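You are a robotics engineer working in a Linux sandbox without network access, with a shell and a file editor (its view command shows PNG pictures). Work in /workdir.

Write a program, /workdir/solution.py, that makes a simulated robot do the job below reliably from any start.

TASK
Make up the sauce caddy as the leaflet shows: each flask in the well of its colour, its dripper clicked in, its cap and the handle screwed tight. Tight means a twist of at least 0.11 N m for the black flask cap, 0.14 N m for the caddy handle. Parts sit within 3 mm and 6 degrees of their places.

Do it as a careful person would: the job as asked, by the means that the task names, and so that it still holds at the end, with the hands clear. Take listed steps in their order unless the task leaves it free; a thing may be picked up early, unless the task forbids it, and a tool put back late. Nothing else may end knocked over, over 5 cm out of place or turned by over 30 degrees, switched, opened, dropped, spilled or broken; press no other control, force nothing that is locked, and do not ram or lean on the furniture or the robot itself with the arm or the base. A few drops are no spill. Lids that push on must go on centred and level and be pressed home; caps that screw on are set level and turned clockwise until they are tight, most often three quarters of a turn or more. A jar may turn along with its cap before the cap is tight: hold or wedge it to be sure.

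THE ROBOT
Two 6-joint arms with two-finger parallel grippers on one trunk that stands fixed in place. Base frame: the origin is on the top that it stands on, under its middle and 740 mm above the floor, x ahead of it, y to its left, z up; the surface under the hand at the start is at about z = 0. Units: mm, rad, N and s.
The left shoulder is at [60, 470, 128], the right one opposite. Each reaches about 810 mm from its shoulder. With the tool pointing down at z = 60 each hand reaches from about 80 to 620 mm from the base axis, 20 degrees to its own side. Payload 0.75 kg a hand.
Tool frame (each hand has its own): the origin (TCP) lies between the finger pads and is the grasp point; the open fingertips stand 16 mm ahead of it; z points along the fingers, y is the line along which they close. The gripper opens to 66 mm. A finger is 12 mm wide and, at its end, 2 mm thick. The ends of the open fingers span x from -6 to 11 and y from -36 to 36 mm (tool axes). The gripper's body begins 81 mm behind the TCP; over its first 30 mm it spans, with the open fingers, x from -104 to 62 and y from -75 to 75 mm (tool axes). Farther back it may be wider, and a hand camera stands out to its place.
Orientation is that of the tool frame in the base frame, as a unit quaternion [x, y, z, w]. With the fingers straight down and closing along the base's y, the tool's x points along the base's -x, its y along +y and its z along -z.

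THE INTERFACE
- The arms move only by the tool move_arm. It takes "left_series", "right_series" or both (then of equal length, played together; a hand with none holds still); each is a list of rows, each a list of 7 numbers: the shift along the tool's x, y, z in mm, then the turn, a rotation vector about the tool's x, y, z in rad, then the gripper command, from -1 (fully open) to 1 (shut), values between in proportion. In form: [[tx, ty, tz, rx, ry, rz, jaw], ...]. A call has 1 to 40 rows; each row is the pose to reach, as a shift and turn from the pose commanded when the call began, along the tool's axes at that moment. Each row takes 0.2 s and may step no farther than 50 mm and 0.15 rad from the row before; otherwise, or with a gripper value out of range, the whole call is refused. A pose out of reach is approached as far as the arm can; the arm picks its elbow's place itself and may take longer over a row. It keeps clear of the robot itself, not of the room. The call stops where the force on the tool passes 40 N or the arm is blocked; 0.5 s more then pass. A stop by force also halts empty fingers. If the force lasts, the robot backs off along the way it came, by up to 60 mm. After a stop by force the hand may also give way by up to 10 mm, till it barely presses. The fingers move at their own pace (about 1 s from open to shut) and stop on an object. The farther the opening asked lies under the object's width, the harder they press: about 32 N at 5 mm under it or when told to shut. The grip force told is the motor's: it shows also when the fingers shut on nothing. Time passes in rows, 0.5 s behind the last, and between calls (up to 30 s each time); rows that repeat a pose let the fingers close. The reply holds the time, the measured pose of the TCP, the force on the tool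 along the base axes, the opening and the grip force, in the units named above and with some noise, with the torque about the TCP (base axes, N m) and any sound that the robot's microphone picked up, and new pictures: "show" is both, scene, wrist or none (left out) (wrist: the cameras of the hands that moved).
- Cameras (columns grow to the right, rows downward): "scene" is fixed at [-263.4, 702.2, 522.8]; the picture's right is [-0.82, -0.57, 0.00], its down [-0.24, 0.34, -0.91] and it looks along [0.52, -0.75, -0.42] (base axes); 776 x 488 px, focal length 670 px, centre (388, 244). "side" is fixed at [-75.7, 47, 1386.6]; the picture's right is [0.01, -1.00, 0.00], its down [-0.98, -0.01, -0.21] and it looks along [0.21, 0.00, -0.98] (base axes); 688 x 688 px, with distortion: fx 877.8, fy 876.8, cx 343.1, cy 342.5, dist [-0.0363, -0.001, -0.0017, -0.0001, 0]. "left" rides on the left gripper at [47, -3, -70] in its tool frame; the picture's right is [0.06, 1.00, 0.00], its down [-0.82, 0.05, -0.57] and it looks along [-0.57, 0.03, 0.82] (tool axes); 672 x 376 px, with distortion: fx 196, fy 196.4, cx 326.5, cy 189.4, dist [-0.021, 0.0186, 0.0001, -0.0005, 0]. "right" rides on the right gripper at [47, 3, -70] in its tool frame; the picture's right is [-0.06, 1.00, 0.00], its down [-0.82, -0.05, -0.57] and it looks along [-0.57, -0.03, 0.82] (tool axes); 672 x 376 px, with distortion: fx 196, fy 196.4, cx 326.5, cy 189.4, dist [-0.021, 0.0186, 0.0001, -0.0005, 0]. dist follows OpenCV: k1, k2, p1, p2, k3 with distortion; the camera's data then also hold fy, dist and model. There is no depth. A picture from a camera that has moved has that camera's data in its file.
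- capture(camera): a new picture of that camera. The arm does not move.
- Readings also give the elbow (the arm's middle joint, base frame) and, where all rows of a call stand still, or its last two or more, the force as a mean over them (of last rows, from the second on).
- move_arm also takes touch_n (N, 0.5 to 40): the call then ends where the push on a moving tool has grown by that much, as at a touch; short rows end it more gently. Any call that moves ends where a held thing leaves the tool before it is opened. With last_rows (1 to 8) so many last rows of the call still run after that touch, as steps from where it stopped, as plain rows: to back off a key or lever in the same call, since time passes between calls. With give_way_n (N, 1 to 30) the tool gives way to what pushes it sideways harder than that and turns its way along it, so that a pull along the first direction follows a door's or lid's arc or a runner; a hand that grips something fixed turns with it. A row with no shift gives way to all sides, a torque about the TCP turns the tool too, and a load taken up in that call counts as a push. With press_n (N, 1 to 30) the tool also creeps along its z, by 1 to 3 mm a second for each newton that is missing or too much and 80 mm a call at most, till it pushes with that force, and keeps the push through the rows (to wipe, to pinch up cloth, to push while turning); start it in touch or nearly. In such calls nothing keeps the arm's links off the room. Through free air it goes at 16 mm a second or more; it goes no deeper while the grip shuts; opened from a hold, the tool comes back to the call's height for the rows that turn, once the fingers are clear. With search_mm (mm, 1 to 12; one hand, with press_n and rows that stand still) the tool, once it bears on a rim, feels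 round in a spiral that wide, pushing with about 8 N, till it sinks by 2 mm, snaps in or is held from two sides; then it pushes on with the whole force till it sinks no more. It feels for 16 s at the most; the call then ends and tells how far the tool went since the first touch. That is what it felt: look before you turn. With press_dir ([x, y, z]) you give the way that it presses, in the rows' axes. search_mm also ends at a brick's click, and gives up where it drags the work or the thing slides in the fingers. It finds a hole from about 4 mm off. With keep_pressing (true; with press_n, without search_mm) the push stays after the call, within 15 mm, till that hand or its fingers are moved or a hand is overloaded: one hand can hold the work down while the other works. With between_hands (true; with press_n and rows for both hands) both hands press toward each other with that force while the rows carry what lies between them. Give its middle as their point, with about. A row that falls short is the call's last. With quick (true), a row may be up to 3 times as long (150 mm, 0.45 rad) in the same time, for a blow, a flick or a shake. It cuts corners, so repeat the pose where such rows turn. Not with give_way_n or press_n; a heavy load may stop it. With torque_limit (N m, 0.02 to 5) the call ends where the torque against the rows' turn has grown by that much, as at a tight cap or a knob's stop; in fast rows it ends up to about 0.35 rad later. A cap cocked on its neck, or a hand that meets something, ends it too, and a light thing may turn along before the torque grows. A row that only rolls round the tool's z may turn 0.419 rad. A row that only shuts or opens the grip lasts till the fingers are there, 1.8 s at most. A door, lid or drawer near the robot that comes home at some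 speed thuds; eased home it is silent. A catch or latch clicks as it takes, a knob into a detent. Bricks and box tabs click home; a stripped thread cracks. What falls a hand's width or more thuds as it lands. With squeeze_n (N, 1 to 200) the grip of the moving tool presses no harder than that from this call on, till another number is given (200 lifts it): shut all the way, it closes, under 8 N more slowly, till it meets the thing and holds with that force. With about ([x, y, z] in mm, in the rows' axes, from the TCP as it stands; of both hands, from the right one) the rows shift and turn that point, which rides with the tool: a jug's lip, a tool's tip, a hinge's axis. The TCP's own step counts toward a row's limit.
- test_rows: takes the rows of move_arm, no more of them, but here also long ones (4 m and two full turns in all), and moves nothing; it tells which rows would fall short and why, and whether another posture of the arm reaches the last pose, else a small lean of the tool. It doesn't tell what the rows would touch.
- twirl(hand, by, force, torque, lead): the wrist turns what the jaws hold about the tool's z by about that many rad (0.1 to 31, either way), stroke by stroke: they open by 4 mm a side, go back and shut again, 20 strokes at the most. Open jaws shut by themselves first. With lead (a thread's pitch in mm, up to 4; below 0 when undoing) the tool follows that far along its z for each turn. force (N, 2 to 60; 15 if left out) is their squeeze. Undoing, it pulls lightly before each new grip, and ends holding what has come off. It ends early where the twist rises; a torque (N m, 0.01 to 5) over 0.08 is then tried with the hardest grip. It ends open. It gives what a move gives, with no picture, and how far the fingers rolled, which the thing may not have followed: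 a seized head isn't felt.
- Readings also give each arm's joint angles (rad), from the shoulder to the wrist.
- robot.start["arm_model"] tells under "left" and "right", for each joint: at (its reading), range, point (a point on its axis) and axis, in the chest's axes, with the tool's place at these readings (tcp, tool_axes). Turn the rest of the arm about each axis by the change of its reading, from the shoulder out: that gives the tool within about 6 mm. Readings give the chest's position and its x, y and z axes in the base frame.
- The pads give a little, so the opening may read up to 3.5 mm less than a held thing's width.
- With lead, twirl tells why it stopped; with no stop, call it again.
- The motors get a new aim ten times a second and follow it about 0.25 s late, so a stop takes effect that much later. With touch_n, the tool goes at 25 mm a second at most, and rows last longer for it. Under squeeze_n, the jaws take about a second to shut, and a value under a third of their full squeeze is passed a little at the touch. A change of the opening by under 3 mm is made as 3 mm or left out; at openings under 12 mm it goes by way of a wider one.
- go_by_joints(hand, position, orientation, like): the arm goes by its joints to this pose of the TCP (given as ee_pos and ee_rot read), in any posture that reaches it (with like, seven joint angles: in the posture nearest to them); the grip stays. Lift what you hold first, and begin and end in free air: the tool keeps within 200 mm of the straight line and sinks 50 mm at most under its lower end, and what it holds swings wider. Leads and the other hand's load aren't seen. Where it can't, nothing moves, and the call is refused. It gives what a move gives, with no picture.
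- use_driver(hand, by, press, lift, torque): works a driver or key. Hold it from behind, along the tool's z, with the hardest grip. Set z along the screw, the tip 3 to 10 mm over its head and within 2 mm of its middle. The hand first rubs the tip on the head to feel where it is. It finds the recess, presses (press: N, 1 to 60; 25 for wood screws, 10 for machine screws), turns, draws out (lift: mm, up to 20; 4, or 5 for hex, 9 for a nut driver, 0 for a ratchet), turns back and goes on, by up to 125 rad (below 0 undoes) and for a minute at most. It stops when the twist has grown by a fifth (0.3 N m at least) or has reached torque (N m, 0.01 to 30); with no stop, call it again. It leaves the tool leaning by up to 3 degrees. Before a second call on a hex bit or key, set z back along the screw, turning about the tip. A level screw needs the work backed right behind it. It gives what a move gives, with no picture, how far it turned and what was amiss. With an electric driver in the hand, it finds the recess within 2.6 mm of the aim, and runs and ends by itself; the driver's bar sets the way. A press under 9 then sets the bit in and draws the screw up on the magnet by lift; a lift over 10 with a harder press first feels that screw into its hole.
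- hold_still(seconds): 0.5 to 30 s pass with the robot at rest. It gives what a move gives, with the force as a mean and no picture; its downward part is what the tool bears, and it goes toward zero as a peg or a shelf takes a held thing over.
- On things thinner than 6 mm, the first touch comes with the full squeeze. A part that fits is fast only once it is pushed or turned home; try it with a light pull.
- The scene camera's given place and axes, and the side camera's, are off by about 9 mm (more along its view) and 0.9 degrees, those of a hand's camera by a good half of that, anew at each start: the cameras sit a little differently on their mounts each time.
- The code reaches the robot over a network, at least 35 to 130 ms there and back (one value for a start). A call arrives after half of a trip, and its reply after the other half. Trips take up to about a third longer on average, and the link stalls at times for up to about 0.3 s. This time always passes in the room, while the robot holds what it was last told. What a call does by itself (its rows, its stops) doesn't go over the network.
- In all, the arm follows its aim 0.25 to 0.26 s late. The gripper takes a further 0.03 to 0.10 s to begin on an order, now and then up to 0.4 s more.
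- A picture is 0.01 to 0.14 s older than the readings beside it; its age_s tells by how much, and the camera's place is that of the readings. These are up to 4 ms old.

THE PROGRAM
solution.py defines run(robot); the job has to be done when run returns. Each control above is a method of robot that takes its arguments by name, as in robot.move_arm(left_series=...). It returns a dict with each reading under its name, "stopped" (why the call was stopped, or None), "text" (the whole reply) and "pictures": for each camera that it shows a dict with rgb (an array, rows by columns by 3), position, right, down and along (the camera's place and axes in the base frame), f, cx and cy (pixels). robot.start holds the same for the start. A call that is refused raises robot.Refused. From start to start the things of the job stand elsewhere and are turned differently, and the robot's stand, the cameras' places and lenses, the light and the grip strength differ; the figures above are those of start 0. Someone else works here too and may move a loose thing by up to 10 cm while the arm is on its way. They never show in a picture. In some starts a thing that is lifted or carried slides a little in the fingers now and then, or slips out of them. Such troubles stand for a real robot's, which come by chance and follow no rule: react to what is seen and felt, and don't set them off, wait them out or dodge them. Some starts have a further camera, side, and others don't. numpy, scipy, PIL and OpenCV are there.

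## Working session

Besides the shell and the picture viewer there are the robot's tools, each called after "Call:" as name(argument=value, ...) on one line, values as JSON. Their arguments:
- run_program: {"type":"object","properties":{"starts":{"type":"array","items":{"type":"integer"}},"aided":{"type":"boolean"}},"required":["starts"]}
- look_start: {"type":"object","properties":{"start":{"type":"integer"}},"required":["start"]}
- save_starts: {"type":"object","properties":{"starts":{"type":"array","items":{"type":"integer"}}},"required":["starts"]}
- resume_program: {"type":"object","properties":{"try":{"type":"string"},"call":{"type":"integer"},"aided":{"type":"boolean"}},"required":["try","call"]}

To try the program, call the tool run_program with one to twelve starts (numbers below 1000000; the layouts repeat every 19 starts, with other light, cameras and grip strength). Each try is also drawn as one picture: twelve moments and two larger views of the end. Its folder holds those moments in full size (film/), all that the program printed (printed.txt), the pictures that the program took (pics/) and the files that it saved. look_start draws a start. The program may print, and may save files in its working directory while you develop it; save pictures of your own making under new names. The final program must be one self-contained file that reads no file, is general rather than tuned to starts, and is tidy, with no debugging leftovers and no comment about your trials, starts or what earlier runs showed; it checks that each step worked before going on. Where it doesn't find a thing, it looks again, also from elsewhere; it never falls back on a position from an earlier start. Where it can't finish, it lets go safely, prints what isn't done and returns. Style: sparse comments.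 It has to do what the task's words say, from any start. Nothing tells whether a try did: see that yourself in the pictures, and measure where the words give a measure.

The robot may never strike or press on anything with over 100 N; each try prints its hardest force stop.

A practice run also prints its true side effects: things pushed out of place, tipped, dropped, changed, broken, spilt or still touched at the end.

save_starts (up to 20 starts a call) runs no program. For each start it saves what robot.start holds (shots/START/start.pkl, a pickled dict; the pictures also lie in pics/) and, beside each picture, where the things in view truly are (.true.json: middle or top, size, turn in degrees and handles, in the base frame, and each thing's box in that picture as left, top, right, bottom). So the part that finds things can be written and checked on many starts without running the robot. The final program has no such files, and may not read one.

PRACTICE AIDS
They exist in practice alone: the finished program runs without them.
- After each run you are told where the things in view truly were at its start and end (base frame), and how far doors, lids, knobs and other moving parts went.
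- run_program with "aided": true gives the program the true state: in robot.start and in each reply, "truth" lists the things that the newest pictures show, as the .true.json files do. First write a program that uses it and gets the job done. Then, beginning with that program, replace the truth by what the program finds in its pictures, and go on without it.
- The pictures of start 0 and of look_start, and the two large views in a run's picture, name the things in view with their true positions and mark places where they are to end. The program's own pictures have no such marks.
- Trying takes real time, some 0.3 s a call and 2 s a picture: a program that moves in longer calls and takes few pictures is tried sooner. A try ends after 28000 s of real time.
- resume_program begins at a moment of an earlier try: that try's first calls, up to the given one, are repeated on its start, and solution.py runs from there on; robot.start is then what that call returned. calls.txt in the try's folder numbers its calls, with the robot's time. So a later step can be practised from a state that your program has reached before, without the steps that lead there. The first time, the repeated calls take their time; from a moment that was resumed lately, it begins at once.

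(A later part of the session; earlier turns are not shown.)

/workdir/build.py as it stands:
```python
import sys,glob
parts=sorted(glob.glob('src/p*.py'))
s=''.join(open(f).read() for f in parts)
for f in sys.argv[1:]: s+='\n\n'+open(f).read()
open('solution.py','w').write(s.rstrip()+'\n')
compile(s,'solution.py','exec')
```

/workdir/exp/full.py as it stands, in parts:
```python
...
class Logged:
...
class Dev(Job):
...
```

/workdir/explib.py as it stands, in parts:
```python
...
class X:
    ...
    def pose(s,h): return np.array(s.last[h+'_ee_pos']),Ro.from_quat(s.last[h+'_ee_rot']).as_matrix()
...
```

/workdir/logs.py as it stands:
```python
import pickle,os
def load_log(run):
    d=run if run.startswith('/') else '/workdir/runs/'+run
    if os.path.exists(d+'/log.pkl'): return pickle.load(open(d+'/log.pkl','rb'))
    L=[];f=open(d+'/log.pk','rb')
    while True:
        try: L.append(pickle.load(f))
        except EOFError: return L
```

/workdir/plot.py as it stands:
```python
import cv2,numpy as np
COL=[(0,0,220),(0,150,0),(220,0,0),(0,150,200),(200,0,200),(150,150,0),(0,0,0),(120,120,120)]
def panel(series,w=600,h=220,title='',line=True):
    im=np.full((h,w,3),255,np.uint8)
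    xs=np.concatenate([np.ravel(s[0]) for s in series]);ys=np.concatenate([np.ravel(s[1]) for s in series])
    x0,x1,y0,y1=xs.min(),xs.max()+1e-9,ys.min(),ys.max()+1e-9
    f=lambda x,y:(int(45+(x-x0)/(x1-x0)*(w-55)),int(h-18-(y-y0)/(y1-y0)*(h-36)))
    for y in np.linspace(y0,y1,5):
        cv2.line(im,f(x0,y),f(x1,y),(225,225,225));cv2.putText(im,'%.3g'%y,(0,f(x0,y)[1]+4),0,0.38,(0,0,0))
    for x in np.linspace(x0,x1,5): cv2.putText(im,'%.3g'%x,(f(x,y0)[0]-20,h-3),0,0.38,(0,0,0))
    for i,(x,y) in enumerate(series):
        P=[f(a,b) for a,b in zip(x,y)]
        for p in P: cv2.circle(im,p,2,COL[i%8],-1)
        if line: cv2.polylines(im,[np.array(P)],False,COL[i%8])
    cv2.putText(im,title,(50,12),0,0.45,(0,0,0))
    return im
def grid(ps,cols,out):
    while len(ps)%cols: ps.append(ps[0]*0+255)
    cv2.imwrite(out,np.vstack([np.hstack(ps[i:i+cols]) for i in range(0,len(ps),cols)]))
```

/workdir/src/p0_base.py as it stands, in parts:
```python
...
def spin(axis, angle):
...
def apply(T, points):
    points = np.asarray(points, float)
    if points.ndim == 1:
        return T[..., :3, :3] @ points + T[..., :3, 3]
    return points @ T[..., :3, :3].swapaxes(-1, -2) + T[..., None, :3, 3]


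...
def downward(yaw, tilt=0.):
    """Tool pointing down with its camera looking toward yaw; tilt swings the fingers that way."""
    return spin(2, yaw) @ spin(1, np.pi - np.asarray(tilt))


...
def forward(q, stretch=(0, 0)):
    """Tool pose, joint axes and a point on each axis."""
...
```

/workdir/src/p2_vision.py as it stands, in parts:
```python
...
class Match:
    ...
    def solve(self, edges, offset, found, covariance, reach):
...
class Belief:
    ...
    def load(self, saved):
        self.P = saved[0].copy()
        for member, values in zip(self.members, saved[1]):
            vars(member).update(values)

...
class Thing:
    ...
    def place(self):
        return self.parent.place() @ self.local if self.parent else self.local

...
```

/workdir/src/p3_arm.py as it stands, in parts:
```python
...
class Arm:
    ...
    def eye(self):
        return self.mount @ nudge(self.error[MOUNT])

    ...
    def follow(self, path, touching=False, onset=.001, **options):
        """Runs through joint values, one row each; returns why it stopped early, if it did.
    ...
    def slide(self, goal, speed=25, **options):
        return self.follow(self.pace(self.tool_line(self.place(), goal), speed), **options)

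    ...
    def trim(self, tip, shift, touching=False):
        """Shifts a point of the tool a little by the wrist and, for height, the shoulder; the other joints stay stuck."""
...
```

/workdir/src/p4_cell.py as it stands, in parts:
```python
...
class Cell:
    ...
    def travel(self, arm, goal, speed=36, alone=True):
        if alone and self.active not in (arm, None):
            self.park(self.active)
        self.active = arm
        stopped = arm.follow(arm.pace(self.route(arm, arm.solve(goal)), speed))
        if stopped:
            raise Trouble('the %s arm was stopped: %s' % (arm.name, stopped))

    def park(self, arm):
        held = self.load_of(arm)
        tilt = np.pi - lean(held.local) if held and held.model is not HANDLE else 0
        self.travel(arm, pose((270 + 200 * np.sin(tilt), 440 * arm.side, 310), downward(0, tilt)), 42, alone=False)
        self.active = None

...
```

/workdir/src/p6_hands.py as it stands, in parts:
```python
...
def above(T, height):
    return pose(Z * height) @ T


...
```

```bash
cd /workdir && grep -h 'mate cap\|fetch cap\|TROUBLE' runs/024_start44/say.txt | awk '{k=$4" "$5; if(k!=p || $3!="mate")print; p=k}' | cut -c1-110; echo; grep -h 'mate cap\|fetch cap\|TROUBLE' runs/024_start39/say.txt | awk '{k=$4" "$5; if(k!=p || $3!="mate")print; p=k}' | cut -c1-110
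```

```text
294 438s fetch cap yellow flask 13.405 ('right', np.float64(40.0))
319 479s mate cap 0 [ 0.18 -0.43  1.9 ] [-0.56  1.18 -0.73] [-0.2 -1.3  3.1]
329 492s mate cap 1 [-0.69 -1.33  4.7 ] [-0.24  1.45  0.38] [-0.5 -0.7  2.5]
339 506s mate cap 2 [0.28 0.36 2.85] [-0.61 -1.66 -3.49] [-3.1 -5.4  0.3]
396 616s fetch cap brown flask 12.476 ('left', np.float64(40.0))
417 649s mate cap 0 [-0.24  0.01  3.64] [ 1.57 -1.07 -1.64] [-3.6  4.7  3.6]
427 661s mate cap 1 [-0.26  1.21  4.71] [ 1.97 -1.05 -1.33] [-3.8  4.7  4. ]
437 673s mate cap 2 [ 0.68 -0.19  4.93] [-0.9  -0.33 -7.68] [-1.7  0.7  0.7]
490 774s fetch cap green flask 12.003 ('left', np.float64(40.0))
516 811s mate cap 0 [-1.48 -0.67  0.56] [ 0.55 -0.05 -3.03] [-0.1  1.9  2.2]
522 820s mate cap 1 [-0.08  0.1   1.85] [-0.07 -0.12 -2.46] [-3.5  4.4  0.9]
527 826s mate cap 2 [ 0.21 -0.41  4.87] [-0.29 -0.33 -3.11] [1.1 1.2 3.6]
537 838s mate cap 3 [-0.42  1.01  3.7 ] [ 1.19 -0.35 -2.41] [-2.8  1.9  1.7]
547 850s mate cap 4 [-0.16 -0.75  4.4 ] [-0.45 -0.13 -2.24] [-1.8  2.5  3.8]
557 862s mate cap 5 [-0.84 -0.39  4.81] [ 1.95 -2.61 -2.5 ] [-1.1  1.5  1.6]
567 874s mate cap 6 [-1.02  2.92  1.52] [ 1.03 -0.15 -1.59] [-3.3  2.   2.6]
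575 884s mate cap 7 [-0.62 -0.89  2.21] [-0.32 -1.27 -2.8 ] [-1.7  1.5  2.5]
585 896s mate cap 8 [ 0.34 -1.72  6.03] [ 2.27  1.14 -1.31] [-2.6  4.2  3.8]
595 909s mate cap 9 [-0.95  0.22  6.48] [-1.86  0.19 -1.49] [-5.6  5.5  3.2]
605 921s mate cap 10 [ 0.2  -1.47  2.09] [ 1.81 -2.82 -3.1 ] [-1.9  3.8  1.6]
614 932s mate cap 11 [0.94 2.02 5.76] [-0.    1.98 -1.5 ] [-4.   2.8  2.8]
616 934s TROUBLE screw_cap the cap does not go into its place < screw_cap:1515 mate:1267
627 948s mate cap 0 [0.52 0.5  3.39] [ 0.45 -0.12 -0.83] [-4.3  5.2  3. ]
637 960s mate cap 1 [-1.06 -0.54  2.66] [ 1.85  0.46 -1.94] [-3.6  4.   2.6]
643 968s mate cap 2 [-0.1  -0.54  5.02] [-0.35 -1.9  -1.23] [-2.9  5.3  4.6]
653 980s mate cap 3 [-0.41  0.66  4.01] [ 0.93  0.44 -1.47] [-3.1  4.9  4.4]
663 992s mate cap 4 [-0.07  0.75  1.22] [-0.61  0.24 -2.92] [-3.1  4.   0.1]
711 1080s fetch cap green flask 13.302 ('right', np.float64(40.0))
729 1114s mate cap 0 [0.23 0.05 4.79] [-0.02  0.12  1.87] [ -6.2 -10.2   3.4]
737 1124s mate cap 1 [0.23 0.26 2.19] [0.06 0.31 1.99] [-1.6 -3.1  3.9]
746 1134s mate cap 2 [ 0.17 -0.13  2.41] [1.59 0.29 1.71] [-1.1 -1.4  2.1]
753 1142s mate cap 3 [0.36 0.57 4.39] [2.71 3.39 2.3 ] [ -6.8 -11.    1.8]
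761 1151s mate cap 4 [-0.76  0.19  1.5 ] [-1.52  0.41 -0.01] [-2.7 -3.1  5.6]
770 1162s mate cap 5 [ 1.08 -0.18  2.73] [ 1.93 -0.93  1.74] [0.1 0.3 3.4]
780 1173s mate cap 6 [-0.03  1.49  3.25] [1.47 3.41 1.75] [ -9.2 -12.4   0.8]
788 1184s mate cap 7 [-0.59 -0.98  3.87] [-0.31 -2.94  1.48] [-5.8 -8.7  0.6]
798 1197s mate cap 8 [1.06 0.62 1.65] [1.19 1.05 1.75] [-6.1 -9.6  1.2]
808 1209s mate cap 9 [-0.39  0.61  6.06] [-1.58  0.51  0.02] [-4.5 -5.2  0.8]
818 1221s mate cap 10 [-0.21 -1.97  3.96] [1.19 1.37 2.04] [0.5 0.6 3.5]
828 1233s mate cap 11 [-0.8   1.67  2.83] [1.8  1.58 2.06] [-4.8 -7.1  2.2]
830 1236s TROUBLE screw_cap the cap does not go into its place < screw_cap:1515 mate:1267
841 1248s mate cap 0 [-0.37 -0.04  3.53] [0.92 0.99 3.03] [-0.1 -0.9  1.3]
851 1261s mate cap 1 [ 0.21 -0.51  4.04] [-1.49 -0.11 -4.6 ] [ -7.1 -11.6  -0.2]

351 514s fetch cap brown flask 15.837 ('left', np.float64(40.0))
379 564s mate cap 0 [0.74 0.7  3.47] [ 0.66 -2.03 -1.15] [-0.6  5.1  6.1]
387 575s mate cap 1 [0.28 0.27 2.38] [-0.79 -3.38  0.75] [-0.1  3.2  5.2]
397 587s mate cap 2 [ 0.93 -0.57  5.58] [ 0.98 -5.95  0.9 ] [0.3 6.3 8.6]
402 594s mate cap 3 [0.48 0.32 4.74] [ 1.21  0.23 -7.51] [-1.6  3.5  4.9]
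463 710s fetch cap green flask 6.074 ('left', np.float64(0.0))
485 744s mate cap 0 [0.45 1.99 2.16] [ 0.48 -1.05  0.94] [-1.5  3.9  7.5]
494 755s mate cap 1 [-0.13  0.01  3.84] [-0.48 -1.51 -0.52] [-1.3  5.4  8. ]
503 766s mate cap 2 [-0.68  0.38  5.48] [ 0.8  -0.69 -6.85] [-1.7  2.7  2.2]
542 843s fetch cap red flask 1.468 ('right', np.float64(0.0))
564 879s mate cap 0 [ 0.12 -0.14  5.9 ] [0.8  1.   0.71] [-2.6 -9.1  2.9]
574 892s mate cap 1 [-0.69 -0.62  3.47] [0.57 2.08 0.48] [-2.2 -2.1  6. ]
583 903s mate cap 2 [2.41 0.46 3.37] [-0.32 -1.54 -0.42] [-0.1 -2.4  4.5]
593 916s mate cap 3 [0.17 1.31 3.98] [1.72 1.56 0.93] [-0.7 -4.1  2.3]
603 928s mate cap 4 [-1.51  0.73  5.39] [-1.13 -0.47 -0.59] [ -2.  -10.4   1.4]
608 935s mate cap 5 [ 1.26 -0.56  4.  ] [1.24 1.38 1.16] [-0.5 -2.9  4.7]
618 947s mate cap 6 [-0.99  1.85  1.95] [-0.91  1.29  1.09] [-0.4  0.6  7.3]
627 958s mate cap 7 [-1.03 -2.23  2.84] [ 0.31 -0.08  1.01] [-2.9 -7.3  4.4]
635 969s mate cap 8 [1.64 0.71 6.9 ] [ 0.42  0.05 -0.64] [-1.9 -4.5  3.4]
645 982s mate cap 9 [-0.92  1.79  1.5 ] [-1.49  0.89  1.04] [-0.7 -4.8  3.7]
655 994s mate cap 10 [ 1.39 -5.17  4.35] [ 1.3   0.19 -0.58] [ -1.8 -10.7   2.3]
665 1006s mate cap 11 [-1.56  2.24  3.74] [1.29 2.4  0.83] [-2.6 -6.8  2.7]
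667 1009s TROUBLE screw_cap the cap does not go into its place < screw_cap:1515 mate:1267
674 1020s mate cap 0 [-0.3  -0.23  2.24] [-0.1   1.1  -0.51] [ 0.1 -5.   4.2]
679 1027s mate cap 1 [-0.33  0.15  5.02] [-0.13  0.8  -5.39] [-1.1 -7.5 -0.7]
803 1240s fetch cap red flask 1.248 ('right', np.float64(0.0))
827 1282s mate cap 0 [ 0.08 -0.1   2.97] [-0.73 -0.48 -6.47] [ -1.2 -10.6  -2.6]
```

```bash
cd /workdir && cat > /tmp/h3.py <<'E'
import sys,pickle;sys.path.insert(0,'/workdir')
from cmds import *
from plot import *
np.set_printoptions(precision=2,suppress=True,linewidth=200)
O=pickle.load(open('/tmp/series2.pk','rb'))
X=[];Yv=[];P=[]
for key,x,rec in O:
    for p,s in zip(rec,rec[1:]):
        dc=1000*(s['c']-p['c']);dq=1000*(s['q']-p['q'])
        if s['rows']==3 and abs(dc[:3]).max()<.3 and abs(dc).max()>.5:
            X.append(np.r_[dc[3:],p['e'],1]);Yv.append(dq);P.append(s['T'][:3,3]-p['T'][:3,3])
X=np.array(X);Yv=np.array(Yv);print(len(X))
B=np.linalg.lstsq(X,Yv,rcond=None)[0];print(B.T);R=Yv-X@B;print('std',Yv.std(0),R.std(0));print(np.corrcoef(R.T))
ps=[panel([(X[:,j-3],Yv[:,j])],400,300,'dq%d vs dc'%(j+1),False) for j in (3,4,5)]
ps+=[panel([(X[:,1],Yv[:,1]+Yv[:,2]+Yv[:,4])],400,300,'dpitch vs dc5',False),panel([(X[:,5],Yv[:,2])],400,300,'dq3 vs e3',False),panel([(X[:,4],Yv[:,1])],400,300,'dq2 vs e2',False)]
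grid(ps,3,'/tmp/m.png')
E
python /tmp/h3.py
```

```text
886
[[ 0.01  0.   -0.   -0.06  0.    0.    0.03  0.01 -0.01  0.02]
 [-0.01 -0.03 -0.01  0.01 -0.08 -0.   -0.03 -0.06 -0.05  0.43]
 [ 0.02  0.05 -0.01 -0.05  0.01 -0.16  0.14  0.06  0.15 -0.04]
 [ 0.71 -0.01 -0.03  0.05 -0.01 -0.03 -0.58 -0.05  0.02 -0.46]
 [-0.04  0.78 -0.02  0.09  0.   -0.13 -0.13 -0.67 -0.1  -0.05]
 [ 0.02  0.01  0.46 -0.06  0.01  0.04  0.12  0.02 -0.27  0.3 ]]
std [0.89 2.14 3.46 6.53 9.3  4.12] [0.83 1.82 3.05 3.36 4.49 3.09]
[[ 1.    0.04 -0.06 -0.35  0.05  0.31]
 [ 0.04  1.   -0.7  -0.04  0.5   0.  ]
 [-0.06 -0.7   1.    0.04 -0.61  0.04]
 [-0.35 -0.04  0.04  1.   -0.04 -0.58]
 [ 0.05  0.5  -0.61 -0.04  1.   -0.05]
 [ 0.31  0.    0.04 -0.58 -0.05  1.  ]]
```

View /tmp/m.png

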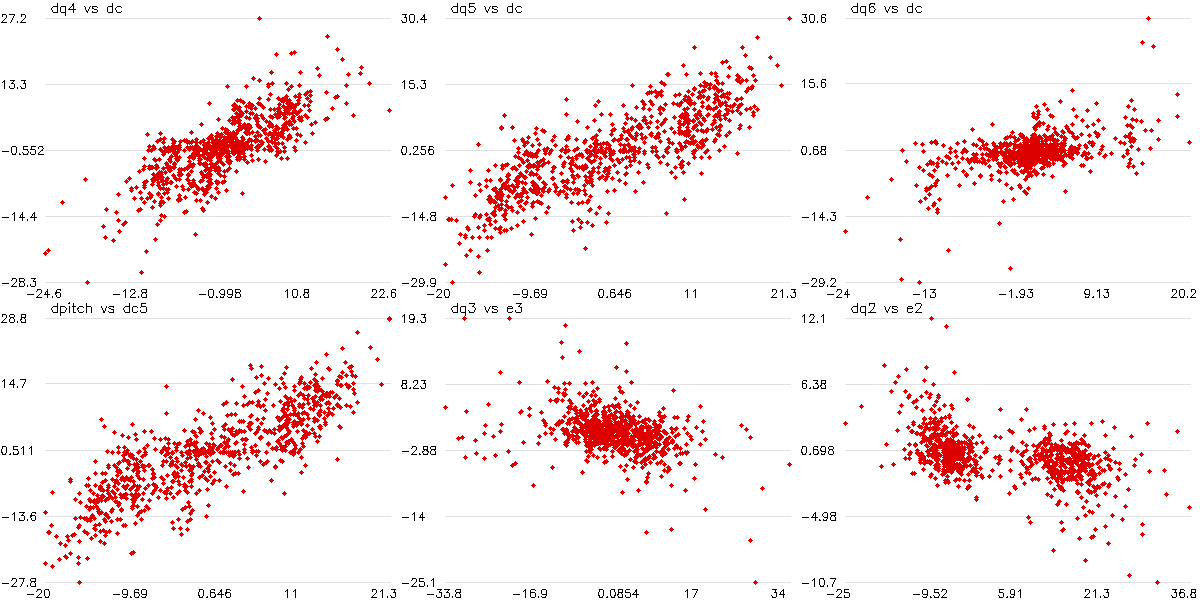

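```bash
cd /workdir && cat > exp/noise.py <<'E'
def run(robot):
    r=Logged(robot);c=Dev(r);a=c.arms[0]
    c.park(c.arms[1]);rng=np.random.default_rng(0)
    for T,tip in ((pose((280,50,150),downward(-.8)),np.array([4,0,26.])),(pose((300,40,150),downward(-1.,.6)),np.array([14,0,22.]))):
        c.travel(a,T)
        at=lambda q:apply(forward(q)[0],tip)
        def shoulder(d):
            T_,axes,points=forward(a.q);v=np.cross(axes[1],at(a.q)-points[1]);return a.q+np.eye(6)[1]*d/v[2]
        def ramp(q,n): return list(np.linspace(a.q,q,n+1)[1:])
        def s_trim(): want=at(a.q)-6*Z;a.trim(tip,-6*Z);return want
        def s_sh1(): q=shoulder(-6);a.follow(ramp(q,1)+[q]);return at(q)
        def s_sh6(): q=shoulder(-6);a.follow(ramp(q,8)+[q],onset=.003);return at(q)
        def s_sl1(): q=a.solve(above(a.place(),-6));a.follow(ramp(q,1)+[q],onset=.004);return at(q)
        def s_sl6(): q=a.solve(above(a.place(),-6));a.follow(ramp(q,8)+[q],onset=.004);return at(q)
        for f in (s_trim,s_sh1,s_sh6,s_sl1,s_sl6):
            E=[];F=[]
            for i in range(10):
                a.slide(above(T,10),10);a.slide(T,10)
                d=np.r_[rng.normal(size=2),0];w=at(a.q)+d;a.trim(tip,d);F.append(at(a.q)-w)
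                w=f();E.append(at(a.q)-w)
            E=np.array(E)@spin(2,a.q[0]);F=np.array(F)@spin(2,a.q[0])
            print(f.__name__,r.n,'mean',E.mean(0),'std',E.std(0),' trim rms',np.sqrt((F**2).mean(0)))
E
python build.py exp/full.py exp/noise.py
```

```text
(no output)
```

Call:
run_program(starts=[38], aided=true)

```text
start 38: the program ran to its end; ended at 632 s after 403 calls; force stops 0; side effects: none; picture: runs/028_start38/film.png
truly, at the start (base frame, mm): sauce caddy middle [281.0, 52.0, 20.0], turned -85.0 degrees; red sauce flask middle [241.0, 180.0, 62.0], turned 144.0 degrees; yellow sauce flask middle [357.0, 323.0, 62.0], turned -52.0 degrees; green sauce flask middle [122.0, 262.0, 62.0], turned -52.0 degrees; brown sauce flask middle [172.0, 355.0, 62.0], turned -129.0 degrees; white dripper middle [295.0, -119.0, 34.0], turned -92.0 degrees; black flask cap middle [139.0, -217.0, 16.0], turned 78.0 degrees; white dripper middle [294.0, -161.0, 34.0], turned -92.0 degrees; black flask cap middle [470.0, -184.0, 16.0], turned 75.0 degrees; white dripper middle [293.0, -203.0, 34.0], turned -92.0 degrees; black flask cap middle [382.0, -307.0, 16.0], turned 177.0 degrees; white dripper middle [292.0, -245.0, 34.0], turned -92.0 degrees; black flask cap middle [218.0, -293.0, 16.0], turned -160.0 degrees; caddy handle middle [140.0, -72.0, 10.0], turned 1.0 degrees; dripper holder middle [293.0, -203.0, 15.0], turned -92.0 degrees; leaflet middle [598.0, 141.0, 133.0], turned -86.0 degrees
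truly, at the end (base frame, mm): sauce caddy middle [281.0, 52.0, 20.0], turned -85.0 degrees; red sauce flask middle [241.0, 180.0, 62.0], turned 144.0 degrees; yellow sauce flask middle [357.0, 323.0, 62.0], turned -52.0 degrees; green sauce flask middle [122.0, 262.0, 62.0], turned -52.0 degrees; brown sauce flask middle [172.0, 355.0, 62.0], turned -129.0 degrees; white dripper middle [295.0, -119.0, 34.0], turned -92.0 degrees; black flask cap middle [139.0, -217.0, 16.0], turned 78.0 degrees; white dripper middle [294.0, -161.0, 34.0], turned -92.0 degrees; black flask cap middle [470.0, -184.0, 16.0], turned 75.0 degrees; white dripper middle [293.0, -203.0, 34.0], turned -92.0 degrees; black flask cap middle [382.0, -307.0, 16.0], turned 177.0 degrees; white dripper middle [292.0, -245.0, 34.0], turned -92.0 degrees; black flask cap middle [218.0, -293.0, 16.0], turned -160.0 degrees; caddy handle middle [140.0, -72.0, 10.0], turned 1.0 degrees; dripper holder middle [293.0, -203.0, 15.0], turned -92.0 degrees; leaflet middle [598.0, 141.0, 133.0], turned -86.0 degrees
s_trim 42 mean [-0.21 -0.05  1.22] std [0.83 0.41 1.  ]  trim rms [1.18 0.58 0.19]
s_sh1 82 mean [-0.59 -0.4   0.27] std [0.85 0.75 1.16]  trim rms [1.37 0.69 1.28]
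s_sh6 122 mean [-0.79  0.18  0.3 ] std [1.17 0.82 1.1 ]  trim rms [1.64 0.72 0.39]
s_sl1 162 mean [1.31 0.02 1.24] std [0.84 0.19 1.  ]  trim rms [1.19 0.52 1.68]
s_sl6 202 mean [0.78 0.09 1.09] std [0.49 0.38 1.2 ]  trim rms [1.01 0.47 0.89]
s_trim 243 mean [-0.4  -0.14 -0.01] std [0.96 0.57 0.81]  trim rms [0.69 0.67 1.03]
s_sh1 283 mean [-0.14  0.17  0.8 ] std [0.66 0.58 1.22]  trim rms [1.1  1.01 1.96]
s_sh6 323 mean [-0.16 -0.04  0.04] std [0.81 0.5  0.78]  trim rms [1.09 0.38 1.6 ]
s_sl1 363 mean [ 0.85 -0.16  1.61] std [0.9  0.43 0.94]  trim rms [0.86 0.7  1.62]
s_sl6 403 mean [0.96 0.22 1.66] std [0.67 0.5  0.98]  trim rms [0.88 0.59 2.11]
```

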